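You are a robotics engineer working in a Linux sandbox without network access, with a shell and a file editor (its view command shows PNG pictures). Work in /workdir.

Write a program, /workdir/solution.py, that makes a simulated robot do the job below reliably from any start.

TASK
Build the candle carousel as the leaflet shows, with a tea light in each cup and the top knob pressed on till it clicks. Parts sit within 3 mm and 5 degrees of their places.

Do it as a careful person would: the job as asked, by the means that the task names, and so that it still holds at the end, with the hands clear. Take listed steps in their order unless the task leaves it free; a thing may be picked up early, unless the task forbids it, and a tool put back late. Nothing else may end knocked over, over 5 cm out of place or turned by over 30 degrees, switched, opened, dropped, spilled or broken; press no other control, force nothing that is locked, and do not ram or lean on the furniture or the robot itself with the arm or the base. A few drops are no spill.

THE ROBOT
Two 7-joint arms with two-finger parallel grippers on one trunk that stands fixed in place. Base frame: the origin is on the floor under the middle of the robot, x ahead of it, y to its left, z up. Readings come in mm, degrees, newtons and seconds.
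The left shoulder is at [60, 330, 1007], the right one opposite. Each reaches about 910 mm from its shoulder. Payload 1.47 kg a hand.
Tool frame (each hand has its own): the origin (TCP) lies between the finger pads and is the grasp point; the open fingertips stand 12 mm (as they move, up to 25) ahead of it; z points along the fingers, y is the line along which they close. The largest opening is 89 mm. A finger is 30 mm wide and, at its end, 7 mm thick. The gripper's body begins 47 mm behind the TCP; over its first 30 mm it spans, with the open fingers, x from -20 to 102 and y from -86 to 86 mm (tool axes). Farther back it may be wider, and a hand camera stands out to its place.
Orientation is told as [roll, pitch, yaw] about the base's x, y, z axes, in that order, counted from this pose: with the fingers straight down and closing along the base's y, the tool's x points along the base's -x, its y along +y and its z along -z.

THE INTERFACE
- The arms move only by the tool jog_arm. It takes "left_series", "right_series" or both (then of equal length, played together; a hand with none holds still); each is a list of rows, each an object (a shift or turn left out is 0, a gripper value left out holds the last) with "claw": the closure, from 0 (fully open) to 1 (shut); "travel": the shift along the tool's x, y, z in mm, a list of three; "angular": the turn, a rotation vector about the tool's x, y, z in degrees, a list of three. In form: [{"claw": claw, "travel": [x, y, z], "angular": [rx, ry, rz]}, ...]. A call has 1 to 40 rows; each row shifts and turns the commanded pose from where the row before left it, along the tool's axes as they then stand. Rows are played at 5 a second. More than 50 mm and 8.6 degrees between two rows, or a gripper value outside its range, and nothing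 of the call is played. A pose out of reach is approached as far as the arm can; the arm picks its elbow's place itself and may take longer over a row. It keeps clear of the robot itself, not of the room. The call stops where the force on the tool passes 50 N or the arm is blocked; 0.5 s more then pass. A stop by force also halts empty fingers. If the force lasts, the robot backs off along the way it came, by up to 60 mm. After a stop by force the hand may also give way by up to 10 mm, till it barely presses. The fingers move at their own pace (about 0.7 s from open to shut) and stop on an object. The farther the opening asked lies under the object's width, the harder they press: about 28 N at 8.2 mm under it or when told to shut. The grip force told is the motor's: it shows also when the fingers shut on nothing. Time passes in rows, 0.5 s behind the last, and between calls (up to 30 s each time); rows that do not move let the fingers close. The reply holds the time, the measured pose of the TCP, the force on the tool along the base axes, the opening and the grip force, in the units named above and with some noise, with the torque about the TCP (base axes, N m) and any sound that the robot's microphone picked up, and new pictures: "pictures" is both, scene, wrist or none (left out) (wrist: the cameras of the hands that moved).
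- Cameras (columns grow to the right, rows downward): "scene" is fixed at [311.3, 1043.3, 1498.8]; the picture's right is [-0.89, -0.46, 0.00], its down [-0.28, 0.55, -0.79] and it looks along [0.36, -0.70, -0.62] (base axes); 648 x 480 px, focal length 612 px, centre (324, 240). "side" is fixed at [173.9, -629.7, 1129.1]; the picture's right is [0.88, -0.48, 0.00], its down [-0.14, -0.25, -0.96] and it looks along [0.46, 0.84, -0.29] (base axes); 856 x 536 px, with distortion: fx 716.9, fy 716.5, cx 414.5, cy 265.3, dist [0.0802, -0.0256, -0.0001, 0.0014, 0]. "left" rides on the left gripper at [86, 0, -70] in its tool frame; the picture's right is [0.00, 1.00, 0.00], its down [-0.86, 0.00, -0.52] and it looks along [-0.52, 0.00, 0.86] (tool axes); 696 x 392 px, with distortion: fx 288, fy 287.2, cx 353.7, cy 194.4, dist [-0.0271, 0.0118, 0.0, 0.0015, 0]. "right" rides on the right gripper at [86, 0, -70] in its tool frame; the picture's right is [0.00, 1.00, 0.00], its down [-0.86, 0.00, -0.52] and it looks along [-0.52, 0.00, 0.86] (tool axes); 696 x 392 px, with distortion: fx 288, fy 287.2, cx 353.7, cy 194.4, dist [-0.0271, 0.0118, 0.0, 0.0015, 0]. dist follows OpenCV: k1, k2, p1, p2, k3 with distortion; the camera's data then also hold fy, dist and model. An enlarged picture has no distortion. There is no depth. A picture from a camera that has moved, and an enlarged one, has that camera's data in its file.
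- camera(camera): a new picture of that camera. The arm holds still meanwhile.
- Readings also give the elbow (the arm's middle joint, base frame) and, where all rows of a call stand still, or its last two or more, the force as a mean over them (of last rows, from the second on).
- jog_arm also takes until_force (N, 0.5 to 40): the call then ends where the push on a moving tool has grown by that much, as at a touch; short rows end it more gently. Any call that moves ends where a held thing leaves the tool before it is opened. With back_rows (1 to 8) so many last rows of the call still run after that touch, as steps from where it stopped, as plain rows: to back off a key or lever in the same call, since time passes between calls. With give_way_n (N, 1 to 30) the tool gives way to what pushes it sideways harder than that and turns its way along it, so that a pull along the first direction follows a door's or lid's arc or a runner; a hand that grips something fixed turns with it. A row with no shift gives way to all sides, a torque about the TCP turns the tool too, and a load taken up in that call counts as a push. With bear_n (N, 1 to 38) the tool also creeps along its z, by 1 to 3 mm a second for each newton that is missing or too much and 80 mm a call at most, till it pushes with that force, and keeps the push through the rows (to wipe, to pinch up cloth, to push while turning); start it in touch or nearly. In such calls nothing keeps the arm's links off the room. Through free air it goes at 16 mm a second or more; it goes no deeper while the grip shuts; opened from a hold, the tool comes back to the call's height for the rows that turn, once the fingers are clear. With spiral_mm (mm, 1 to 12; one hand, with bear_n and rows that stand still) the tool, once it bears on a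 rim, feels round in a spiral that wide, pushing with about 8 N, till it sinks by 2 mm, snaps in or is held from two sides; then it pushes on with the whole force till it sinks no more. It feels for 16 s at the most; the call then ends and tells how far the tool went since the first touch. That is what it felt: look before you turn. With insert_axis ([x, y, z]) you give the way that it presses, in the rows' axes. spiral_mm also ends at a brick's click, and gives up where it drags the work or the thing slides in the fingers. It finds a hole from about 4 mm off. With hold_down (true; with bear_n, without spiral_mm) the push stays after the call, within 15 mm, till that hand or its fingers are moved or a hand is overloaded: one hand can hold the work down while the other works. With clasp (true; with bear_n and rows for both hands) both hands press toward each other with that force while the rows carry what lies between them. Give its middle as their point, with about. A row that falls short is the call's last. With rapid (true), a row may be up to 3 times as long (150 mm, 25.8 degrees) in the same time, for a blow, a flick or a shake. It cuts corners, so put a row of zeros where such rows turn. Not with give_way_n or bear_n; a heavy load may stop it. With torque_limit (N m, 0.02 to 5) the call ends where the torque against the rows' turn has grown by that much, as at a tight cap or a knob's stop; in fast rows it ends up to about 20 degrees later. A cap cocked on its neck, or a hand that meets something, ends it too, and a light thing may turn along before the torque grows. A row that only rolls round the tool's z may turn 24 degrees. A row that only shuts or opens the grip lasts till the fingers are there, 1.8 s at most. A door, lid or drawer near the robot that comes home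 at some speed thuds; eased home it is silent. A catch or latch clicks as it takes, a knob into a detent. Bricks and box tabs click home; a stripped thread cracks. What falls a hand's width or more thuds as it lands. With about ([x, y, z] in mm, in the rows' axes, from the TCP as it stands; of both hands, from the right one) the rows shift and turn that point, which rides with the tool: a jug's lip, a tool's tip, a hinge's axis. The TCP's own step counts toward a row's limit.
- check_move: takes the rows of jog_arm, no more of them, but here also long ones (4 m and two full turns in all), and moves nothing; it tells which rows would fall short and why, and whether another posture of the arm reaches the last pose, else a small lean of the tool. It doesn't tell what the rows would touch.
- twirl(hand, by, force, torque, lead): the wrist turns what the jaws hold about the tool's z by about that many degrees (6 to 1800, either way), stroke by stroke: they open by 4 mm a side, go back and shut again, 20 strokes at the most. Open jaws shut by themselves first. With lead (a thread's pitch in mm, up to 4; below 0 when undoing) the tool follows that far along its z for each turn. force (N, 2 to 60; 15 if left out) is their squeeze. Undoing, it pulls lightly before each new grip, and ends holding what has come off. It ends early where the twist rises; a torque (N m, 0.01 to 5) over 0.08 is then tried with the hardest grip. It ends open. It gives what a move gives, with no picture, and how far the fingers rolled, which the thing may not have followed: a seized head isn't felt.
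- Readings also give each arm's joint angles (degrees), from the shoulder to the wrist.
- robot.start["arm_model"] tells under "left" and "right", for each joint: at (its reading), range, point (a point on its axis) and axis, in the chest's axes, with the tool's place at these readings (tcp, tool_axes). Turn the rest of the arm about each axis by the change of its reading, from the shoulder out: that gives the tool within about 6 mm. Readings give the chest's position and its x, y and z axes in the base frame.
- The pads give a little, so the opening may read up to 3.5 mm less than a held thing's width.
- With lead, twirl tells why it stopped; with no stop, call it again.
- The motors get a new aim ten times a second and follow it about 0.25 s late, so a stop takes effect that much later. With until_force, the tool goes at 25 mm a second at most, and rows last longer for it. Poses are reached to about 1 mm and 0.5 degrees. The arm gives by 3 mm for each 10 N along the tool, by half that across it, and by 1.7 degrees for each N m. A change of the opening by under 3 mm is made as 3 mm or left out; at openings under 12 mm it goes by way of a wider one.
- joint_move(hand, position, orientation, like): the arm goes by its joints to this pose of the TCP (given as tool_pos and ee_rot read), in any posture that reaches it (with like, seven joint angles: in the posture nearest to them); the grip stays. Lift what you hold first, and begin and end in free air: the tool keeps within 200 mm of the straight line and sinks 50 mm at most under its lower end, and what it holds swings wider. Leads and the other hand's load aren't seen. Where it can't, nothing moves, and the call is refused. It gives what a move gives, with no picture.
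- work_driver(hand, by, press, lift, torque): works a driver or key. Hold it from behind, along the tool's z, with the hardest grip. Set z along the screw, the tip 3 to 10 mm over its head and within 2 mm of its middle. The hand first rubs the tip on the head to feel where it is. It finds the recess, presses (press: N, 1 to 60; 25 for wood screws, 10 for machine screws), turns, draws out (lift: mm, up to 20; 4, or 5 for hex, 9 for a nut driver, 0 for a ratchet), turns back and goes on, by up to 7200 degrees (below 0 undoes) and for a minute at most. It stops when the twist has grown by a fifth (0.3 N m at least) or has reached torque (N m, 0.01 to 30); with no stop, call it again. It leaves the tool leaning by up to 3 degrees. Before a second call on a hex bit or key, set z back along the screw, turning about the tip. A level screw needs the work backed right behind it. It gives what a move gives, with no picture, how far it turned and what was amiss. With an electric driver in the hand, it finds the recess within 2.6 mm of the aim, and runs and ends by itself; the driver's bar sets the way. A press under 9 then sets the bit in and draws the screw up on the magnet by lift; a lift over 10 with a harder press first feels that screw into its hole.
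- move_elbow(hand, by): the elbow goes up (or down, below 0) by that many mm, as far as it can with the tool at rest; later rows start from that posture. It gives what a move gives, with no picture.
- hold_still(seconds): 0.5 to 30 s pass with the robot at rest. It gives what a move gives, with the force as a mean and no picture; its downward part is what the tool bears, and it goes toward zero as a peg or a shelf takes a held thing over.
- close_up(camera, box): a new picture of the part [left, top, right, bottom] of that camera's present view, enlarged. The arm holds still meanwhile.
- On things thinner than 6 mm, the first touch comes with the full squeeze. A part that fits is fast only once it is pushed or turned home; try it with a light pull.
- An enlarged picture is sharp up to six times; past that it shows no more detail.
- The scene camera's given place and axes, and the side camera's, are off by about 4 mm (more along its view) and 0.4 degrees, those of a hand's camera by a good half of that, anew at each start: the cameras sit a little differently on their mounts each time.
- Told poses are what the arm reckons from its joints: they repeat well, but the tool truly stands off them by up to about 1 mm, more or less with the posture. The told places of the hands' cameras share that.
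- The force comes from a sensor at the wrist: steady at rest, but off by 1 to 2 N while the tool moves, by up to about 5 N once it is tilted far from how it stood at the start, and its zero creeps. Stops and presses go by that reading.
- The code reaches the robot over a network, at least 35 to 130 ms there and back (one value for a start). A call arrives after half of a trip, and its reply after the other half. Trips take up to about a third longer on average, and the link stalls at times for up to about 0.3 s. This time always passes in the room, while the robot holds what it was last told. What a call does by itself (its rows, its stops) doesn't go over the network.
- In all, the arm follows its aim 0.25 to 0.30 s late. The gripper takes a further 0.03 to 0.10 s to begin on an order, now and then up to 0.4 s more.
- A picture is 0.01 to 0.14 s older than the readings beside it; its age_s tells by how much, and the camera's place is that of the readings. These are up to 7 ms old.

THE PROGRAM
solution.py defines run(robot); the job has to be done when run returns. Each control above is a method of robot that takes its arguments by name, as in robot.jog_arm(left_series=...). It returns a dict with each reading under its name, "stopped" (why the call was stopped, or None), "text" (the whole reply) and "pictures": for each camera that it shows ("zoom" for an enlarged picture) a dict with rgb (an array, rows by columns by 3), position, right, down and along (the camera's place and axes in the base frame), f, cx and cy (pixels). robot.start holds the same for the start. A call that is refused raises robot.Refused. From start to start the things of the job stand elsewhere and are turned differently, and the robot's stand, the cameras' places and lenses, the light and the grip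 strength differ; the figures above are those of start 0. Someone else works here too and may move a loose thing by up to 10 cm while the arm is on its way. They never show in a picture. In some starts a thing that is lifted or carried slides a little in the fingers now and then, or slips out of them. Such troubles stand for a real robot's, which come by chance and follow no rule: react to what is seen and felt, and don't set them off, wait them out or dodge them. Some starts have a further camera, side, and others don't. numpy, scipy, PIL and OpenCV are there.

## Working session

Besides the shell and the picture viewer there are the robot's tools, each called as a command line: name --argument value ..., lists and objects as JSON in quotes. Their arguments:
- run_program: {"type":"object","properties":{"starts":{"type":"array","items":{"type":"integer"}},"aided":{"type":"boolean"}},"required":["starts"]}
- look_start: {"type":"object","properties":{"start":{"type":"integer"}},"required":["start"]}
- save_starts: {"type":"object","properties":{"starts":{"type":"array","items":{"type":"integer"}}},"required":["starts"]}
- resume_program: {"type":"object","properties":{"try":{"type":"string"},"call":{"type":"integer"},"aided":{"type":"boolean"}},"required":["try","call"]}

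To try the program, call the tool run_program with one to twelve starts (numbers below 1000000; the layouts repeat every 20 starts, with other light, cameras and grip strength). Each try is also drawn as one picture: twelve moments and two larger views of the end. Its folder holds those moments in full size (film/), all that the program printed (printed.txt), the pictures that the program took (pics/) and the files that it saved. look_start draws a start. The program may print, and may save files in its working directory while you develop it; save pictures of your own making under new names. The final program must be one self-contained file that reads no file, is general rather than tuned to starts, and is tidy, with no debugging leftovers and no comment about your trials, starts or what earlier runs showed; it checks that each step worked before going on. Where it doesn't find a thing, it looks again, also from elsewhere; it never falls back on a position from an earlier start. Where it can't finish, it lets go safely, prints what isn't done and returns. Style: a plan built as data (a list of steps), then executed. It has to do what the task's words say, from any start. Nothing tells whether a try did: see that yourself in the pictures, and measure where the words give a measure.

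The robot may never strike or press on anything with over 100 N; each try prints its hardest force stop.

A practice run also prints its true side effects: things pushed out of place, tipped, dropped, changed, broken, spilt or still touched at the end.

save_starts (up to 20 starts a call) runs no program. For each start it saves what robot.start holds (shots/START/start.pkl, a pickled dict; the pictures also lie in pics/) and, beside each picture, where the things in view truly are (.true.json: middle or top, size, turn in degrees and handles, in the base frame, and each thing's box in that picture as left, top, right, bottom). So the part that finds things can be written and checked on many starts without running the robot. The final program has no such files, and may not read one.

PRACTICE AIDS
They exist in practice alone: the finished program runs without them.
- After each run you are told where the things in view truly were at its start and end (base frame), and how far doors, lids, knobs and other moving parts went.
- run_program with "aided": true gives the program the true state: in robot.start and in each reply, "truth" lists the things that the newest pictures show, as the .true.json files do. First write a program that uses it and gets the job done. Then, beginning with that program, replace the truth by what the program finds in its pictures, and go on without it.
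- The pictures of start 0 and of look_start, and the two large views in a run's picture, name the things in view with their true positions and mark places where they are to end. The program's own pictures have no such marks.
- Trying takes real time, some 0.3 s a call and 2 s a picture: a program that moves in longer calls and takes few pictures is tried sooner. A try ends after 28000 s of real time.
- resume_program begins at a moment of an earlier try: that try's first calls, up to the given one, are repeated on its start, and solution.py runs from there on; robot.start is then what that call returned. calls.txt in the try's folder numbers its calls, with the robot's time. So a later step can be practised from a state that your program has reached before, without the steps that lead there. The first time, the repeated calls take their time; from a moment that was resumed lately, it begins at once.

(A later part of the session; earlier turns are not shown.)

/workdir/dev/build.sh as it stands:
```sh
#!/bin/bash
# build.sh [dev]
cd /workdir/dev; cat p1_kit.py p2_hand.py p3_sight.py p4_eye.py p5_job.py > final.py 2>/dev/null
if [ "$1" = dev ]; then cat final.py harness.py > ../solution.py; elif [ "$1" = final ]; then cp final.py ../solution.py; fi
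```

```bash
cd /workdir/dev; ls; cat ../runs/031_start76/out.txt 2>/dev/null | head -120; ls ../runs | tail -5
```

```text
build.sh
coll.py
core.py
ed.py
exp_drop.py
exp_knob.py
exp_lean.py
exp_lean2.py
eye_truth.py
fake.py
final.py
harness.py
inject.py
job.py
keep
kin.py
lib0.py
logs.py
mkresume.py
models0.py
mont.py
off.pkl
off.py
old
p1_kit.py
p2_hand.py
p3_sight.py
p4_eye.py
p5_job.py
sight0.py
summ.py
t1.py
t10.py
t11.py
t12.py
t13.py
t14.py
t15.py
t16.py
t17.py
t18.py
t19.py
t2.py
t20.py
t21.py
t22.py
t3.py
t30.py
t31.py
t32.py
t33.py
t4.py
t40.py
t41.py
t42.py
t43.py
t44.py
t45.py
t46.py
t47.py
t5.py
t6.py
t7.py
t8.py
t9.py
tune.py
vis.py
[ 380.5 #1] PICK tea light [614.1 100.5 726.8] (0,)
[ 380.5 #1]     route to [614.1 100.5 801.3 -22.5   0.    0. ] [14. 14.] 0.7s
[ 387.4 #6]     see#0 pick tea light q=0.72 at [614.9 100.6 726.7] lean 0.3 d [ 0.7  0.3 -0.   0.   0.2 -0. ]
[ 390.6 #8]     lower 8 N met False z 756.9 gap 0.6 side [ 0.  -0.1] F [ 0.  -0.1  0.2] w 55.7
[ 391.7 #10]     see#1 pick tea light q=0.7 at [614.9 100.6 726.8] lean 0.3 d [-0.   0.   0.1  0.   0.1 -0. ]
[ 393.5 #11]     grip 24.6 -> 37.7 F 27.4
[ 398.8 #16]     see#2 pick tea light held q=0.66 at [614.2 100.5 770.9] lean 0.6 d [-0.8  0.  -0.9  0.1  0.3 -0. ]
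[ 398.8 #16]     route to [632.6 216.8 807.2 -11.2   0.7  -0.1] [14.] 0.4s
[ 404.5 #18]     lower 4 N met False z 778.2 gap 1.0 side [ 0.8 -0. ] F [ 0.2  0.2 -0.2] w 37.7
[ 407.5 #20] PICK tea light [614.   25.5 726.6] (0,)
[ 407.5 #20]     route to [614.   25.5 801.2 -28.8   0.    0. ] [14.] 0.2s
[ 412.7 #24]     see#3 pick tea light q=0.72 at [614.8  25.6 726.9] lean 0.2 d [ 0.7  0.5  0.2  0.   0.2 -0. ]
[ 415.8 #26]     lower 8 N met False z 756.7 gap 0.3 side [0.3 0.2] F [0.1 0.1 0.1] w 56.0
[ 417.0 #28]     see#4 pick tea light q=0.69 at [615.   25.7 727. ] lean 0.3 d [ 0.1  0.2  0.2  0.   0.1 -0. ]
[ 418.7 #29]     grip 24.6 -> 37.1 F 27.5
[ 424.0 #34]     see#5 pick tea light held q=0.65 at [614.7  26.  770.2] lean 0.6 d [-0.9 -0.  -0.9  0.1  0.3 -0. ]
[ 424.0 #34]     route to [682.3 196.7 814.9   8.1   0.5   0. ] [12.2] 0.4s
[ 430.4 #36]     lower 4 N met False z 784.7 gap -0.2 side [ 0.7 -0. ] F [0. 0. 0.] w 37.1
[ 433.4 #38] PICK tea light [613.8 -49.7 726.3] (0,)
[ 433.4 #38]     route to [613.8 -49.7 800.8 -34.4   0.    0. ] [13.8] 0.2s
[ 439.3 #42]     see#6 pick tea light q=0.72 at [615.1 -49.2 726.7] lean 0.2 d [ 0.8  1.2  0.5  0.   0.2 -0. ]
[ 442.4 #44]     lower 8 N met False z 756.3 gap 0.0 side [0.8 0. ] F [ 0.   0.  -0.1] w 56.0
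[ 443.5 #46]     see#7 pick tea light q=0.71 at [615.1 -49.2 726.7] lean 0.3 d [ 0.  -0.  -0.1  0.   0.1 -0. ]
[ 445.1 #47]     grip 24.6 -> 36.8 F 27.6
[ 450.3 #52]     see#8 pick tea light held q=0.63 at [613.8 -48.1 770.6] lean 0.6 d [-0.9  0.  -0.9  0.2  0.4 -0. ]
[ 450.3 #52]     route to [ 621.2 -104.6  804.6 -109.5    0.7    0. ] [14.] 0.3s
[ 457.6 #54]     lower 4 N met False z 774.6 gap -0.0 side [0.2 0.2] F [-0.1  0.1 -0.1] w 36.8
[ 460.6 #56] PICK hub [695.3 605.4 738.2] (16,)
[ 460.6 #56]     route to [696.8 606.3 804.   29.9  16.    0. ] [14. 14.] 0.7s
[ 471.6 #61]     see#9 pick hub q=0.79 at [694.6 605.7 737.8] lean 0.2 d [-0.5  0.6 -0.3 -0.2  0.4  0. ]
[ 476.8 #63]     lower 8 N met False z 757.7 gap -1.0 side [ 0.3 -0.1] F [ 0.4 -0.3 -0.2] w 87.6
[ 477.9 #65]     see#10 pick hub q=0.77 at [694.5 605.4 737.6] lean 0.5 d [-0.2 -0.2 -0.3 -0.   0.3  0. ]
[ 479.9 #66]     grip 68.0 -> 80.9 F 27.6
[ 485.1 #71]     see#11 pick hub held q=0.73 at [694.7 605.4 782.4] lean 0.7 d [ 0.1 -0.1  0.  -0.3  0.1 -0.1]
[ 485.1 #71]     route to [661.1 658.  780.4 -60.   16.7   0.4] [14.] 0.3s
[ 493.1 #73]     lower 4 N met True z 757.8 gap 7.4 side [-0.3  0.8] F [-0.2  0.6  0. ] w 80.9
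[ 496.1 #75] INJECTED
[ 496.1 #75]     route to [ 600.  280. 1007.    0.   31.    0.] [14.] 0.1s
[ 500.4 #76]     route to [ 600.  280. 1007.    0.   31.    0.] [14.] 0.1s
[ 503.4 #81]     see#13 survey base q=0.69 at [724.3 250.4 744.1] lean 0.1 d [-0.8 -0.4  0.8  0.  -0.1  0. ]
[ 503.4 #82]     see#14 check post q=0.61 at [725.  249.9 744.1] lean 0.1 d [ 0.7 -0.5  0.  -0.1 -0.1 -0. ] seat-off [ 0.7 -0.5  0. ] lean 0.2 yaw -0.0
[ 503.4 #83]     see#15 check tree q=0.59 at [724.2 324.7 744.2] lean 0.1 d [ 0.5  0.3 -0.1 -0.   0.   0. ] seat-off [ 0.5  0.3 -0.1] lean 0.0 yaw -0.0
[ 503.4 #84]     see#16 check tree q=0.62 at [725.  175.9 743.9] lean 0.0 d [ 0.1 -0.5 -0.1 -0.1 -0.   0. ] seat-off [ 0.1 -0.5 -0.1] lean 0.1 yaw 0.0
[ 503.4 #85]     see#17 check cup q=0.67 at [679.8 295.1 739.8] lean 0.8 d [ 0.6  0.1  0.5 -0.2 -0.4 -0. ] seat-off [0.9 0.  0.6] lean 0.7 yaw -0.0
[ 503.4 #86]     see#18 check cup q=0.62 at [770.4 205.1 739.2] lean 0.4 d [ 0.8 -0.7  0.2 -0.5 -0.1 -0. ] seat-off [ 0.8 -0.7  0.2] lean 0.5 yaw -0.0
[ 503.4 #87]     see#19 check cup q=0.63 at [770.2 295.6 739.9] lean 0.5 d [ 1.3 -0.1  0.7 -0.1 -0.5 -0. ] seat-off [ 1.3 -0.2  0.8] lean 0.5 yaw -0.0
[ 503.4 #88]     see#20 check cup q=0.66 at [679.8 204.7 739.9] lean 1.3 d [ 0.2 -0.4  0.8 -1.3  0.4  0. ] seat-off [ 0.2 -0.4  0.8] lean 1.3 yaw -0.0
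[ 503.4 #89]     see#21 check tea light q=0.57 at [ 626.5 -116.3  728.2] lean 43.7 d [ 12.8   8.3   1.9 -43.5   0.4  -1.1]
[ 503.4 #90]     see#22 check blade q=0.72 at [580.4 464.4 739.2] lean 3.1 d [-0.   0.1 -0.4  0.4  0.6  0.2]
[ 503.4 #91]     see#23 check blade q=0.68 at [580.2 396.2 739.6] lean 2.2 d [-0.1 -0.  -0.3  0.1  0.5  0. ]
[ 503.4 #92]     see#24 check blade q=0.66 at [710.8 463.9 739.2] lean 3.4 d [ 0.2  0.  -0.5  0.4  0.3 -0. ]
[ 503.4 #93]     see#25 check blade q=0.63 at [580.7 532.1 739.5] lean 3.6 d [-0.   0.1 -0.4  0.   0.9  0.3]
[ 503.4 #94]     see#26 check blade q=0.61 at [710.7 395.9 738.4] lean 3.1 d [ 0.  -0.1 -0.4  0.3  0.1 -0.2]
[ 503.4 #95]     see#27 check blade q=0.65 at [711.5 533.1 738.1] lean 3.2 d [ 0.4  1.7 -2.5  1.2  2.4  1.2]
[ 503.4 #96]     see#28 check knob q=0.86 at [586.4 250.6 726.7] lean 0.1 d [-0.1 -0.1  0.4  0.   0.   0. ]
[ 503.4 #97]     see#29 search tea light q=0.84 at [679.2 205.3 742.1] lean 0.0 d [-0.4  0.2  1.5 -0.1 -0.  -0. ]
[ 503.4 #98]     see#30 search tea light q=0.62 at [765.3 295.2 766.3] lean 49.7 d [  1.6   0.4  22.1   5.2 -49.4   2.5]
[ 503.4 #99]     see#31 search tea light q=None at [766.9 295.8 740.6] lean 0.1 d [0. 0. 0. 0. 0. 0.]
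[ 503.4 #100]     see#32 search tea light q=0.56 at [767.1 207.  745.6] lean 0.4 d [ 1.5 -3.7  1.5 -0.2 -0.3 -0. ]
[ 503.4 #101]     see#33 search hub q=0.58 at [664.  658.9 730.2] lean 13.3 d [  2.4  12.2  -7.9 -13.2  -1.3   0.6]
[ 503.4 #101] PICK tea light [767.1 207.  745.6] (0,)
[ 503.4 #101]     route to [767.1 207.  820.2  -9.9   0.    0. ] [14.  7.] 0.8s
[ 556.5 #106]     see#34 pick tea light q=0.0 at [767.1 207.  745.6] lean 0.4 d [0. 0. 0. 0. 0. 0.]
[ 556.5 #106] PRINT fit tea light 2: the tea light is no longer where it was
[ 556.5 #106]     route to [ 590.  130. 1027.    0.   31.    0.] [ 6.9 14. ] 0.4s
[ 564.5 #112]     see#36 survey base q=0.66 at [725.5 250.8 744.7] lean 0.1 d [ 1.2  0.4  0.6  0.  -0.1 -0.3]
[ 564.5 #113]     see#37 check post q=0.64 at [726.2 251.4 744.9] lean 0.3 d [ 0.7  0.6  0.3  0.2 -0.1  0. ] seat-off [0.7 0.6 0.3] lean 0.2 yaw -0.0
[ 564.5 #114]     see#38 check tree q=0.69 at [725.2 325.5 744.7] lean 0.1 d [-0.1  0.7 -0.1  0.   0.1  0. ] seat-off [-0.1  0.7 -0.1] lean 0.1 yaw -0.0
[ 564.5 #115]     see#39 check tree q=0.57 at [726.3 176.9 744.4] lean 0.1 d [ 0.6  0.1 -0.1 -0.1 -0.  -0. ] seat-off [ 0.6  0.1 -0.1] lean 0.1 yaw -0.0
[ 564.5 #116]     see#40 check cup q=0.63 at [681.  295.6 740. ] lean 0.7 d [ 0.6 -0.1  0.3 -0.6  0.4  0. ] seat-off [ 0.6 -0.1  0.3] lean 0.8 yaw -0.0
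[ 564.5 #117]     see#41 check cup q=0.62 at [771.7 206.  740.2] lean 0.6 d [ 1.   0.1  0.6 -0.  -0.5 -0. ] seat-off [1.  0.1 0.6] lean 0.5 yaw -0.0
[ 564.5 #118]     see#42 check cup q=None at [770.4 296.  739.8] lean 0.1 d [0. 0. 0. 0. 0. 0.] seat-off [ 0.  0. -0.] lean 0.0 yaw -0.0
[ 564.5 #119]     see#43 check cup q=None at [680.6 205.7 739.6] lean 0.1 d [0. 0. 0. 0. 0. 0.] seat-off [-0.  0. -0.] lean 0.0 yaw -0.0
[ 564.5 #120]     see#44 check tea light q=0.67 at [ 624.3 -104.7  740.4] lean 48.8 d [ -2.2  11.6  12.2  -2.7  11.3 -11.8]
[ 564.5 #121]     see#45 check tea light q=0.82 at [680.6 206.  742. ] lean 1.1 d [-0.   0.3  0.9  0.8 -0.5  0. ] seat-off [0.  0.3 0.9] lean 1.0 yaw -0.0
[ 564.5 #122]     see#46 check tea light q=None at [765.3 295.2 766.3] lean 49.7 d [0. 0. 0. 0. 0. 0.]
[ 564.5 #123]     see#47 check hub q=None at [664.  658.9 730.2] lean 13.3 d [0. 0. 0. 0. 0. 0.]
[ 564.5 #124]     see#48 check blade q=0.59 at [581.4 465.3 739.6] lean 2.6 d [ 0.9  0.9  0.4 -0.5 -0.5  0.4]
[ 564.5 #125]     see#49 check blade q=0.62 at [581.2 397.2 739.4] lean 3.0 d [ 1.1  1.  -0.1 -0.5  0.9  0.3]
[ 564.5 #126]     see#50 check blade q=0.53 at [711.8 465.3 739.6] lean 2.9 d [ 1.   1.4  0.3 -0.2 -0.5  0.4]
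[ 564.5 #127]     see#51 check blade q=0.53 at [581.4 533.  740.2] lean 2.8 d [ 0.8  0.9  0.7  0.8 -0.6  0.4]
[ 564.5 #128]     see#52 check blade q=0.63 at [712.  397.6 738.6] lean 3.2 d [ 1.4  1.6  0.1 -0.6  0.   0.1]
[ 564.5 #129]     see#53 check blade q=0.49 at [712.2 534.7 738.8] lean 2.7 d [ 0.7  1.6  0.7 -0.  -0.5  0.5]
[ 564.5 #130]     see#54 check knob q=0.75 at [587.5 251.1 726.9] lean 0.0 d [ 1.2  0.6  0.2 -0.  -0.   0. ]
[ 564.5 #131]     see#55 search tea light q=0.49 at [768.4 204.2 746.5] lean 0.2 d [ 1.9  0.8  1.8 -0.  -0.1 -0. ]
[ 564.5 #131] PICK tea light [768.4 204.2 746.5] (8,)
[ 564.5 #131]     route to [768.9 206.  822.5  73.9   8.    0. ] [14.  6.] 0.3s
[ 606.4 #136]     see#56 pick tea light q=0.75 at [772.  210.5 744.6] lean 0.3 d [ 7.1 -1.7 -1.9  0.   0.3 -0. ]
[ 606.4 #136]     route to [772.5 212.3 820.6  74.5   8.    0. ] [2.9] 0.2s
[ 610.3 #140]     see#57 pick tea light q=0.7 at [772.2 210.6 744.4] lean 0.3 d [ 0.2 -0.2 -0.2  0.   0.  -0. ]
[ 613.4 #142]     lower 8 N met False z 775.5 gap 0.1 side [-0.1  0.4] F [0.2 0.  0. ] w 55.1
[ 614.6 #144]     see#58 pick tea light q=0.74 at [772.1 210.6 742.1] lean 0.0 d [-0.1  0.  -2.3  0.1 -0.2  0. ]
[ 616.4 #145]     grip 24.6 -> 41.5 F 27.9
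[ 620.5 #148] PRINT fit tea light 2: the tea light is not between the fingers
[ 620.5 #148]     route to [ 590.  440. 1027.    0.   31.    0.] [ 3.1 14. ] 0.3s
[ 630.5 #154]     see#60 survey base q=0.69 at [724.  251.  744.2] lean 0.1 d [-1.5  0.2 -0.5 -0.  -0.   0. ]
[ 630.5 #155]     see#61 check post q=0.61 at [724.4 249.8 744.2] lean 0.1 d [ 0.5 -1.2 -0.  -0.2  0.1 -0. ] seat-off [ 0.5 -1.2 -0. ] lean 0.2 yaw 0.0
[ 630.5 #156]     see#62 check tree q=0.65 at [723.8 324.8 744.2] lean 0.1 d [ 0.  -0.2 -0.1 -0.1  0.1  0. ] seat-off [ 0.1 -0.2 -0.1] lean 0.2 yaw 0.0
[ 630.5 #157]     see#63 check tree q=0.69 at [724.6 176.1 743.8] lean 0.1 d [ 0.4 -0.9 -0.3  0.   0.1  0. ] seat-off [ 0.4 -0.9 -0.3] lean 0.1 yaw 0.0
[ 630.5 #158]     see#64 check cup q=0.62 at [679.6 295.4 739.5] lean 0.2 d [ 0.7 -0.5  0.3 -0.2 -0.  -0. ] seat-off [ 0.7 -0.5  0.3] lean 0.2 yaw 0.0
[ 630.5 #159]     see#65 check cup q=None at [769.1 206.1 739.2] lean 0.1 d [0. 0. 0. 0. 0. 0.] seat-off [ 0.  0. -0.] lean 0.0 yaw 0.0
[ 630.5 #160]     see#66 check cup q=None at [768.9 296.1 739.3] lean 0.1 d [0. 0. 0. 0. 0. 0.] seat-off [-0.  0.  0.] lean 0.0 yaw -0.0
[ 630.5 #161]     see#67 check cup q=None at [679.1 205.9 739.1] lean 0.1 d [0. 0. 0. 0. 0. 0.] seat-off [-0.  0.  0.] lean 0.0 yaw -0.0
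[ 630.5 #162]     see#68 check tea light q=None at [ 624.3 -104.7  740.4] lean 48.8 d [0. 0. 0. 0. 0. 0.]
[ 630.5 #163]     see#69 check tea light q=0.79 at [679.  205.2 741.3] lean 0.8 d [-0.1 -0.7  0.7 -0.8 -0.1 -0. ] seat-off [-0.1 -0.7  0.7] lean 0.8 yaw 0.0
[ 630.5 #164]     see#70 check tea light q=0.35 at [765.3 295.2 766.3] lean 49.7 d [0. 0. 0. 0. 0. 0.]
[ 630.5 #165]     see#71 check hub q=0.67 at [663.7 659.6 730.1] lean 13.3 d [-0.3  0.7 -0.1 -0.1  0.   0.1]
[ 630.5 #166]     see#72 check blade q=0.65 at [580.1 463.9 739.8] lean 2.5 d [-1.3 -1.4  0.2 -0.5 -0.   0. ]
[ 630.5 #167]     see#73 check blade q=0.7 at [579.9 395.5 739.8] lean 2.7 d [-1.4 -1.7  0.3 -1.3 -0.5  0.7]
[ 630.5 #168]     see#74 check blade q=0.59 at [710.4 463.3 739.1] lean 3.2 d [-1.4 -2.  -0.4 -1.   0.3 -0.1]
[ 630.5 #169]     see#75 check blade q=0.62 at [580.3 532.2 740. ] lean 2.9 d [-1.2 -0.8 -0.2  0.5 -0.  -0.7]
[ 630.5 #170]     see#76 check blade q=0.62 at [710.4 395.  738.5] lean 3.3 d [-1.7 -2.6 -0.1 -0.7 -0.1  0.4]
[ 630.5 #171]     see#77 check blade q=0.59 at [710.9 532.1 738.2] lean 2.9 d [-1.3 -2.5 -0.6 -0.6  0.4 -0.2]
[ 630.5 #172]     see#78 check knob q=0.65 at [585.9 251.  726.9] lean 0.0 d [-1.6 -0.1 -0.   0.   0.  -0. ]
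[ 630.5 #173]     see#79 search tea light q=None at [673.7 191.5 726.2] lean 0.0 d [0. 0. 0. 0. 0. 0.]
[ 630.5 #174]     see#80 search tea light q=0.12 at [693.7 599.5 726.2] lean 0.0 d [0. 0. 0. 0. 0. 0.]
[ 630.5 #175]     see#81 search tea light q=0.29 at [787.7  95.5 726.2] lean 0.0 d [0. 0. 0. 0. 0. 0.]
[ 630.5 #176]     see#82 search tea light q=0.07 at [805.7 155.5 726.2] lean 0.0 d [0. 0. 0. 0. 0. 0.]
[ 630.5 #177]     see#83 search tea light q=0.08 at [539.7 195.5 726.2] lean 0.0 d [0. 0. 0. 0. 0. 0.]
[ 630.5 #178]     see#84 search tea light q=0.18 at [715.7 471.5 726.2] lean 0.0 d [0. 0. 0. 0. 0. 0.]
027_start86
027_start87
029_start76
030_start76
031_start76
```

```bash
cd /workdir/dev; ./build.sh; wc -l final.py; sed -n 1,520p final.py
```

```text
1249 final.py
"""Builds the candle carousel with the left arm, guided by the camera on that hand.

Lengths are in mm, angles in degrees. A frame is a 4 x 4 matrix. A stance of the hand is
[x, y, z, heading, tilt, roll]: the hand's camera side faces the heading, and the fingers lean
that way by the tilt. The hand's own frame has x toward the camera and z up along the fingers.
"""
import itertools
from collections import Counter
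from contextlib import suppress
from dataclasses import dataclass
from functools import cached_property

import cv2
import numpy as np
from numpy.linalg import inv as inverse, norm
from scipy.sparse.csgraph import dijkstra
from scipy.spatial import ConvexHull
from scipy.spatial.transform import Rotation


class Setback(Exception):
    """A step did not work as meant; it may be tried again."""


# ---------------------------------------------------------------------------- geometry

def frame(x=0.0, y=0.0, z=0.0, yaw=0.0, pitch=0.0, roll=0.0):
    (cy, cp, cr), (sy, sp, sr) = (f(np.radians([yaw, pitch, roll])) for f in (np.cos, np.sin))
    return np.array([[cy * cp, cy * sp * sr - sy * cr, cy * sp * cr + sy * sr, x],
                     [sy * cp, sy * sp * sr + cy * cr, sy * sp * cr - cy * sr, y],
                     [-sp, cp * sr, cp * cr, z],
                     [0.0, 0.0, 0.0, 1.0]])


def nudge(change):
    """The frame for a small shift along x, y, z and a small turn about them."""
    return frame(*change[:3], *change[:2:-1])


def apply(matrix, points):
    return np.asarray(points) @ matrix[:3, :3].T + matrix[:3, 3]


def wrap(angle, period=360.0):
    return (angle + period / 2) % period - period / 2


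def yaw_of(matrix):
    return np.degrees(np.arctan2(matrix[1, 0], matrix[0, 0]))


def lean_of(matrix):
    return np.degrees(np.arccos(np.clip(matrix[2, 2], -1, 1)))


def upright(matrix, yaw=None):
    return frame(*matrix[:3, 3], yaw_of(matrix) if yaw is None else yaw)


def leans(matrix):
    return lean_of(matrix) > 6


def levelled(matrix):
    return matrix if leans(matrix) else upright(matrix)


def hand_frame(stance):
    return frame(*stance[:4], -stance[4], stance[5])


def shifted(stance, ahead=0.0, left=0.0, up=0.0, tilt=0.0):
    """The stance moved level along and across its heading, raised, and tilted further."""
    return np.r_[apply(frame(*stance[:4]), [ahead, left, up]), stance[3:] + [0, tilt, 0]]


def slab(x0, x1, y0, y1, z0, z1, radius=0.0):
    """An upright prism with rounded corners: middle, half sizes, corner radius."""
    low, high = np.array([x0, y0, z0], float), np.array([x1, y1, z1], float)
    return np.r_[(low + high) / 2, abs(high - low) / 2, radius]


def corners_of(prism):
    return prism[:3] + prism[3:6] * list(itertools.product((-1, 1), repeat=3))


def distance(prisms, points):
    """Signed distance of each point from each prism."""
    radius = prisms[:, 6]
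    x, y, z = (abs(points[:, None, i] - prisms[:, i]) - prisms[:, 3 + i] for i in range(3))
    x, y = x + radius, y + radius
    side = np.hypot(np.maximum(x, 0), np.maximum(y, 0)) + np.minimum(np.maximum(x, y), 0) - radius
    return np.hypot(np.maximum(side, 0), np.maximum(z, 0)) + np.minimum(np.maximum(side, z), 0)


class Solid:
    """A convex piece: its faces, and points along its edges with the two faces beside each."""

    def __init__(self, corners, rounding=0.0):
        self.corners = corners = np.array(corners, float)
        self.prism = slab(*np.c_[corners.min(0), corners.max(0)].ravel(), rounding)
        hull = ConvexHull(corners)
        self.planes = np.unique(hull.equations.round(4), axis=0)
        face, corner = np.nonzero(hull.neighbors > np.arange(hull.nsimplex)[:, None])
        sides = hull.equations[np.c_[face, hull.neighbors[face, corner]]]
        start, end = (corners[hull.simplices[face, (corner + k) % 3]] for k in (1, 2))
        evenness = (sides[:, 0, :3] * sides[:, 1, :3]).sum(1)
        count = np.ceil(norm(end - start, axis=1)).astype(int) * (evenness < 0.9999)
        edge = np.repeat(np.arange(len(count)), count)
        self.steps = (end - start)[edge] / count[edge, None]
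        places = np.concatenate([np.arange(n) + 0.5 for n in count])
        self.points = start[edge] + self.steps * places[:, None]
        self.sides, self.sharp = sides[edge], evenness[edge] < 0.8

    def edges(self, eye):
        """Points of its outline and its sharp edges as the eye sees them, and steps along them."""
        facing = (self.sides @ np.r_[eye, 1] > 0).sum(1)
        seen = (facing == 1) | (facing == 2) & self.sharp
        points, steps = self.points[seen], self.steps[seen]
        along = np.cross(self.sides[seen, :, :3].sum(1), points - eye)
        along *= (steps * along).sum(1, keepdims=True) / (along ** 2).sum(1, keepdims=True)
        return points, np.where(self.sharp[seen, None], steps, along)

    def hides(self, points, eye, margin):
        """Which points it hides from the eye, once it is grown by the margin."""
        near = points @ self.planes[:, :3].T + self.planes[:, 3] - margin
        far = self.planes @ np.r_[eye, 1] - margin
        with np.errstate(divide="ignore", invalid="ignore"):
            share = near / (near - far)
        enters = np.where(near > 0, np.where(far > 0, np.inf, share), 0).max(1)
        return enters < np.where((far > 0) & (near <= 0), share, 1).min(1)

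    def filling(self):
        """Points spread over its edges and through it."""
        spacing = 3.5 + self.prism[3:5].min() / 15
        grid = np.meshgrid(*(np.linspace(-h, h, 2 + int(2 * h / spacing)) for h in self.prism[3:6]))
        grid = np.stack(grid, -1).reshape(-1, 3) + self.prism[:3]
        inside = (grid @ self.planes[:, :3].T + self.planes[:, 3]).max(1) < 0.1
        points = np.vstack([self.points[self.sharp], self.points, grid[inside]])
        return points[np.unique(np.round(points / spacing), axis=0, return_index=True)[1]]


def lathe(*profile, x=0.0, y=0.0):
    """A round solid from pairs of radius and height."""
    turn = np.linspace(0, 2 * np.pi, 40, endpoint=False)
    return Solid([(x + r * np.cos(a), y + r * np.sin(a), z) for r, z in profile for a in turn],
                 rounding=max(r for r, _ in profile))


def block(*bounds, yaw=0.0):
    return Solid(apply(frame(yaw=yaw), corners_of(slab(*bounds))))


def hole(radius, z, x=0.0, y=0.0):
    """The mouth of a hole in a level face."""
    return lathe((radius, z), (radius - 0.6, z - 0.6), x=x, y=y)


# ---------------------------------------------------------------------------- the kit

@dataclass(frozen=True, eq=False)
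class Kind:
    """A kind of part. Its origin lies on its axis, in the face that it is seated on."""
    name: str
    count: int
    colour: tuple           # ranges of hue and of saturation of its first solid
    body: tuple             # convex solids
    peg: tuple = ()         # and those under it, which are mostly hidden
    marks: tuple = ()       # mouths of holes
    face: tuple = ()        # spots that must show its colour, where another part has its outline
    period: float = 0.0     # turn after which it looks the same; 0 for a round part
    holder: tuple = (0, 0, 0)   # half sizes and height of the holder that it comes on
    width: float = 0.0      # where the pads take it
    pad_low: float = 0.0    # height of the pads' lowest point
    pad_x: float = 0.0      # where its axis crosses the tip of a tilted pad
    gape: float = 18.0      # how much wider the fingers stand as they come for it
    let_go: float = 8.0     # and as they leave it
    tilts: tuple = tuple(range(0, 37, 4))   # the hand's tilts that suit it, best first
    hover: float = 45.0     # the hand's height over its grip as it looks at it
    depth: float = 0.0      # how far it sinks into or over its seat
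    rim: float = -np.inf    # height of what stands round its seat; the pads stay above that
    peek: tuple = (0, 0, 25)    # from where the hand looks at the seat: ahead, aside, up
    play: tuple = (0.3, 0.0)    # how far it may tilt and turn where it stands
    slack: tuple = (2.5, 4.5)   # how far it may seem shifted and tilted when it is seated

    @cached_property
    def prisms(self):
        return np.array([solid.prism for solid in self.body + self.peg])

    @cached_property
    def points(self):
        return np.vstack([solid.filling() for solid in self.body + self.peg])

    @property
    def top(self):
        return (self.prisms[:, 2] + self.prisms[:, 5]).max()

    @property
    def is_flat(self):
        return self.top < self.width / 2

    @property
    def tip(self):
        """The middle of the end that enters its seat first."""
        return np.array([0, 0, -self.depth if self.peg else 0])

    def facing(self, pose, model):
        """Of the poses in which it looks the same, the one that is turned most like the model."""
        turn = yaw_of(inverse(pose) @ model)
        return pose @ frame(yaw=turn - wrap(turn, self.period) if self.period else turn)


TEAL, WOOD, PALE = (165, 215, 0.25, 1), (18, 40, 0.33, 0.9), (18, 62, 0.1, 0.75)
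RED, GREEN, GOLD = (-25, 12, 0.3, 1), (80, 155, 0.3, 1), (28, 64, 0.2, 1)
WHITE = (-180, 180, 0, 0.4)
BASE_RADIUS, BASE_HEIGHT = 95.1, 18
TREE_HOLES = [(0, -74), (0, 74)]
RECESSES = list(itertools.product((-45, 45), repeat=2))
SLOTS = range(0, 360, 60)
VANE = [(x, side * y, z) for x, y in ((18, 6.2), (71, 21.9), (80.1, 15), (82.9, 0))
        for side in (-1, 1) for z in (-1, 1)]
BALL = [(8.5 * np.cos(a), 14 + 8.5 * np.sin(a)) for a in np.radians(np.linspace(-45, 85, 12))]

BASE = Kind("base", 1, WOOD, (lathe((BASE_RADIUS, -BASE_HEIGHT), (BASE_RADIUS, 0)),),
            peg=tuple(block(96, 104, -12, 12, -18, -7, yaw=yaw) for yaw in range(45, 360, 90)),
            marks=(hole(6.5, 0), *(hole(3.5, 0, *place) for place in TREE_HOLES),
                   *(hole(22.5, 0, *place) for place in RECESSES)), period=180, play=(0.3, 0.5))
POST = Kind("post", 1, PALE,
            (lathe((9, 10), (7.2, 146)), lathe((15, 0), (15, 5.5), (9, 10)),
             lathe((7.2, 146), (11, 152), (11, 155)), lathe((2, 155), (2, 177.5), (1, 179))),
            peg=(lathe((6, -12), (6, 0)),), holder=(20, 20, 14), width=15, pad_low=99, pad_x=0.5,
            gape=28, let_go=24, tilts=(26, 30), hover=90, depth=12, peek=(0, 0, 22))
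TREE = Kind("tree", 2, GREEN,
            (lathe((10.8, 26), (6, 40)), lathe((13, 8), (13, 16), (9.6, 26)),
             lathe((7.4, 40), (1.2, 56)), lathe((6, 0), (6, 8))),
            peg=(lathe((3, -11), (3, 0)),), holder=(10, 32, 12), width=26, pad_low=3.5, pad_x=-6,
            gape=16, tilts=(28, 32, 24, 36), hover=65, depth=11, peek=(0, 0, 22))
CUP = Kind("cup", 4, GOLD, (lathe((21.4, 0), (21.55, 13)),), marks=(hole(19.7, 13),),
           width=42.5, pad_low=6.5, pad_x=-7, depth=5, rim=5)
LIGHT = Kind("tea light", 4, WHITE, (lathe((19, 0), (19, 15.5)),),
             face=tuple(itertools.product((-8, 0, 8), (-8, 8), [15.5])),
             width=37.6, pad_low=5.5, pad_x=-7, depth=11.5, rim=11.5, peek=(-12, 0, 34))
HUB = Kind("hub", 1, WOOD, (lathe((41, 0), (41, 14)),), period=60, holder=(20, 20, 12),
           marks=(hole(2.3, 14),
                  *(block(24.8, 35.2, -2.2, 2.2, 13.4, 14, yaw=yaw) for yaw in SLOTS)),
           width=81, pad_low=3, pad_x=-5, gape=8, tilts=(16, 12, 20, 8, 24, 4, 0), depth=24,
           peek=(-50, 0, 45), play=(1, 3))
BLADE = Kind("blade", 6, RED,
             (Solid(apply(frame(z=8, roll=35), VANE)), block(-7.2, 22, -4, 4, 0, 14)),
             peg=(block(-5, 5, -2, 2, -12, 0),), period=360, holder=(11, 11, 14), width=8,
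             pad_low=2.5, pad_x=-1, gape=16, let_go=5, depth=12, peek=(0, 22, 42), play=(1.5, 2),
             slack=(2.5, 7))
KNOB = Kind("knob", 1, PALE, (lathe(*BALL), lathe((7, 0), (7, 9))),
            width=17, pad_low=7.5, pad_x=-10, gape=9, let_go=5, depth=10, rim=12, peek=(-25, 0, 35),
            tilts=(28, 24, 36, 44, 16, 8, 0), slack=(6.5, 15))

LEAFLET = (POST, TREE, CUP, LIGHT, HUB, BLADE, KNOB)
SEATS = {POST: (BASE, [frame()]),
         TREE: (BASE, [frame(*place) for place in TREE_HOLES]),
         CUP: (BASE, [frame(*place, -CUP.depth) for place in RECESSES]),
         LIGHT: (CUP, [frame(z=1.5)]),
         HUB: (POST, [frame(z=155, yaw=30)]),
         BLADE: (HUB, [frame(z=14, yaw=yaw) @ frame(x=30) for yaw in SLOTS]),
         KNOB: (HUB, [frame(z=14)])}


@dataclass(eq=False)
class Thing:
    """A part in the room. Its place is given in the frame of its host: a part or the arm."""
    kind: Kind
    place: np.ndarray
    host: object = None
    seat: "Seat" = None

    @property
    def pose(self):
        return self.place if self.host is None else self.host.pose @ self.place

    @property
    def position(self):
        return self.pose[:3, 3]

    @property
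    def middle(self):
        return apply(self.pose, self.kind.prisms[0, :3])

    def put(self, pose):
        self.place = pose if self.host is None else inverse(self.host.pose) @ pose

    def hand_to(self, host):
        pose, self.host, self.seat = self.pose, host, None
        self.put(pose)


@dataclass(frozen=True)
class Seat:
    """One of the places on a host where a part of this kind belongs."""
    kind: Kind
    host: Thing
    number: int

    @property
    def pose(self):
        return self.host.pose @ SEATS[self.kind][1][self.number]

    @property
    def position(self):
        return self.pose[:3, 3]

    def holds(self, thing, leeway):
        off, (shift, angle) = inverse(self.pose) @ thing.pose, self.kind.slack
        turn = abs(yaw_of(off)) if self.kind is BLADE else 0
        return norm(off[:3, 3]) < shift + leeway and max(lean_of(off), turn) < angle + leeway

    def take(self, thing):
        spin = yaw_of(inverse(self.pose) @ thing.pose) if self.kind is HUB else 0
        thing.host, thing.seat = self.host, self
        thing.put(self.pose @ frame(yaw=spin))


class Scene(list):
    """The things whose places are known."""

    @property
    def table(self):
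        """The height of the mat that the base stands on."""
        return min((apply(base.pose, [0, 0, -BASE_HEIGHT])[2] for base in self.of(BASE)), default=0)

    def of(self, kind):
        return [thing for thing in self if thing.kind is kind]

    def has(self, thing):
        """Whether a thing of its kind is known at its place."""
        return any(norm(thing.middle - other.middle) < 20 for other in self.of(thing.kind))

    def seated(self, kind):
        return [thing for thing in self.of(kind) if thing.seat or kind is BASE]

    def loose(self, kind):
        return [thing for thing in self.of(kind) if thing.host is None]

    def guests(self, host):
        return [thing for thing in self if thing.host is host]

    def free_seats(self, kind):
        host_kind, places = SEATS[kind]
        seats = [Seat(kind, host, n) for host in self.seated(host_kind) for n in range(len(places))]
        return [seat for seat in seats if all(thing.seat != seat for thing in self)]

    def is_at_seat(self, thing):
        seats = self.free_seats(thing.kind)
        return any(norm(seat.position - thing.position) < 20 for seat in seats)

    def add_holder(self, part):
        """Enters the holder that a part is taken from; the holders lie square to the base."""
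        x, y, height = part.kind.holder
        if height and not self.is_at_seat(part):
            holder = Kind("holder", 0, WHITE, (block(-x, x, -y, y, -height, 0),))
            self.append(Thing(holder, upright(part.pose, yaw_of(self.of(BASE)[0].pose))))

    def settle(self, thing, leeway=0.0):
        """Takes a part for seated if it stands at a free seat, else for loose."""
        thing.hand_to(None)
        for seat in self.free_seats(thing.kind):
            if seat.holds(thing, leeway):
                seat.take(thing)


# ---------------------------------------------------------------------------- the hand

FULL_OPENING = 88.8
TOOL_TO_HAND = np.diag([1.0, -1.0, -1.0, 1.0])
READING_ZERO = np.diag([-1.0, 1.0, -1.0])
HOUSING = (slab(-27, 27, -50, 50, 47, 70, 13), slab(-31, 31, -50, 50, 70, 95, 17),
           slab(-34, 34, -49, 49, 95, 118, 24), slab(-37.5, 37.5, -48, 48, 118, 150, 32),
           slab(-37.5, 37.5, -37.5, 37.5, 150, 185, 37.5), slab(-10, 10, -52, 52, 150, 180),
           slab(-120, 46, -46, 46, 185, 290, 46), slab(-57, -32, -17, 17, 82, 120),
           slab(30, 60, -7, 7, 104, 130), slab(58, 82, -7, 7, 88, 114),
           slab(74, 109, -14, 14, 66, 102))


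def fingertip(width):
    """How far the fingertips stand ahead of the TCP at this opening."""
    return np.sqrt(55.0 ** 2 - (width / 2 - 8.9) ** 2) - 30.04


def fingers(width):
    tip, half = -fingertip(width), width / 2
    one = np.array([slab(-16, 16, half, half + 7, tip, tip + 40),
                    slab(-8, 8, half + 7, half + 13, tip + 8, tip + 40),
                    slab(-15, 15, half, half + 30, tip + 40, tip + 66),
                    slab(-7, 7, half, min(half + 51, 86), 38, 80)])
    return np.vstack([one, one * [1, -1, 1, 1, 1, 1, 1]])


def pad_height(kind, grip):
    """How high the pads' lowest point lies on a part with this frame in the hand."""
    half = kind.width / 2
    corners = list(itertools.product((-12, 12), (-half, half), [4 - fingertip(kind.width)]))
    return apply(inverse(grip), corners)[:, 2].min() - 4


def grip_for(kind, tilt):
    """The upright part's frame in the frame of a hand that holds it at this tilt."""
    cross = kind.pad_x if kind.period else kind.pad_x * np.clip(tilt / 12, -1, 1)
    grip = frame(cross, 0, 4 - fingertip(kind.width), pitch=tilt)
    return grip @ frame(z=pad_height(kind, grip) - kind.pad_low)


class Reach:
    """Which stances the left arm takes with its elbow up and its wrist well bent."""
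    UPPER_ARM, FOREARM, FOREARM_SLANT = 297.7, 351.2, 12.75
    WRIST_BACK, WRIST_OFFSET, ROLL_RANGE, LEAST_BEND = 247.0, 76.0, 160.0, 8.0

    def __init__(self, start):
        point = start["arm_model"]["left"]["point"][1]
        self.shoulder = np.array(start["chest position"]) + point @ np.array(start["chest axes"])

    def bearing(self, position):
        return np.degrees(np.arctan2(*(position[:2] - self.shoulder[:2])[::-1]))

    def stance_of(self, matrix):
        bearing = self.bearing(matrix[:3, 3])
        return np.r_[matrix[:3, 3], bearing + wrap(yaw_of(matrix) - bearing),
                     np.degrees([np.arcsin(matrix[2, 0]), np.arctan2(*matrix[2, 1:3])])]

    def spare(self, stance):
        """How far the stance lies within the arm's stretch, wrist bend and roll."""
        back = hand_frame(stance)[:3, 2]
        wrist = stance[:3] + self.WRIST_BACK * back - self.shoulder
        across = wrist - (wrist @ back) * back
        wrist = wrist - self.WRIST_OFFSET * across / norm(across)
        span = norm(wrist)
        cosine = (self.FOREARM ** 2 + span ** 2 - self.UPPER_ARM ** 2) / (2 * self.FOREARM * span)
        slope = np.degrees(np.arccos(np.clip(cosine, -1, 1)) - np.arcsin(wrist[2] / span))
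        roll = stance[3] - self.bearing(stance)
        bend = 90 - slope - self.FOREARM_SLANT - stance[4] * np.cos(np.radians(roll))
        return min(self.UPPER_ARM + self.FOREARM - span, 3 * (bend - self.LEAST_BEND),
                   3 * (self.ROLL_RANGE - abs(roll)))


class Space:
    """The room that the hand, at one opening and with its load, has among the things."""
    NARROW, ROOMY, HORIZON, TOLL = 4.0, 14.0, 40.0, 30.0

    def __init__(self, reach, table, things, width, load=None):
        self.reach, self.table = reach, table
        self.points = np.vstack([np.empty((0, 3))] + [apply(t.pose, t.kind.points) for t in things])
        self.bodies = [(np.vstack([fingers(width), HOUSING]), np.eye(4))]
        if load is not None:
            self.bodies.append((load.kind.prisms, load.place))

    def clearance(self, stance, horizon=ROOMY):
        up, hand = hand_frame(stance)[2], self.bodies[0][0]
        lowest = (up[3] + hand[:, :3] @ up[:3] - hand[:, 3:6] @ abs(up[:3])).min()
        least = min(horizon, 4 * (lowest - self.table))
        for prisms, place in self.bodies:
            points = apply(inverse(hand_frame(stance) @ place), self.points)
            low = (prisms[:, :3] - prisms[:, 3:6]).min(0) - horizon
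            high = (prisms[:, :3] + prisms[:, 3:6]).max(0) + horizon
            points = points[((points > low) & (points < high)).all(1)]
            least = distance(prisms, points).min(initial=least)
        return least

    def ease(self, stances):
        """The least room along these stances, to the things and to the limits of the arm."""
        least = min(self.ROOMY, *(2.0 + self.reach.spare(stance) for stance in stances))
        return least if least < 2 else min(least, *(self.clearance(stance) for stance in stances))

    @staticmethod
    def sweep(a, b):
        """The farthest that a point of the hand travels between two stances."""
        step = abs(b - a)
        return norm(step[..., :3], axis=-1) + step[..., 3:] @ [2.0, 3.5, 3.5]

    def narrowest(self, a, b, floor):
        """The least clearance on the straight way between two stances; 0 if under the floor."""
        length, done, least = max(self.sweep(a, b), 1.0), 0.0, self.ROOMY
        if any(self.reach.spare(a + (b - a) * share) < -1 for share in (0.2, 0.4, 0.6, 0.8)):
            return 0.0
        while done < length:
            room = self.clearance(a + (b - a) * done / length, self.HORIZON)
            least = min(least, room)
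            if least < floor:
                return 0.0
            done += max(room - least, 6.0)
        return least

    def route(self, start, goal):
        """Legs (stance, clearance) of a short, roomy way, by places round its two ends."""
        offsets = np.array(list(itertools.product((0, -60, -130), (0, -80, 80),
                                                  (0, 35, 70, 130, 200), (0,), (0, 16), (0,))))[1:]
        chance = np.random.default_rng(0)
        for _ in range(4):
            nodes = [start, goal]
            for end, offset in itertools.product((start, goal), offsets):
                outward = frame(yaw=self.reach.bearing(end))
                node = end + np.r_[apply(outward, offset[:3]), offset[3:]]
                if node[4] <= max(36, end[4]) and self.ease([node]) >= self.NARROW + 3:
                    nodes.append(node)
            legs = self.search(np.array(nodes))
            if legs:
                return legs
            offsets = chance.uniform((-140, -140, 0, -30, -6, 0), (40, 140, 200, 30, 20, 0),
                                     size=(200, 6))
        raise Setback("no free way for the hand")

    def search(self, nodes):
        """The cheapest way from node 0 to node 1.

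        Legs are checked only as they come into play; each blocked one makes its ends dearer."""
        rooms = np.array([self.clearance(node) for node in nodes])
        room = np.minimum(rooms[:, None], rooms)
        floor = np.clip(room - 1, 0.1, self.NARROW)
        length = self.sweep(nodes[:, None], nodes[None])
        checked = set()
        while len(checked) < 600:
            tolls = self.TOLL * (room == 0).sum(1)
            cost = np.where(room > 0, 80 + length * (1 + (self.ROOMY - room) ** 2 / 30) + tolls, 0)
            total, onward = dijkstra(cost, indices=1, return_predecessors=True)
```

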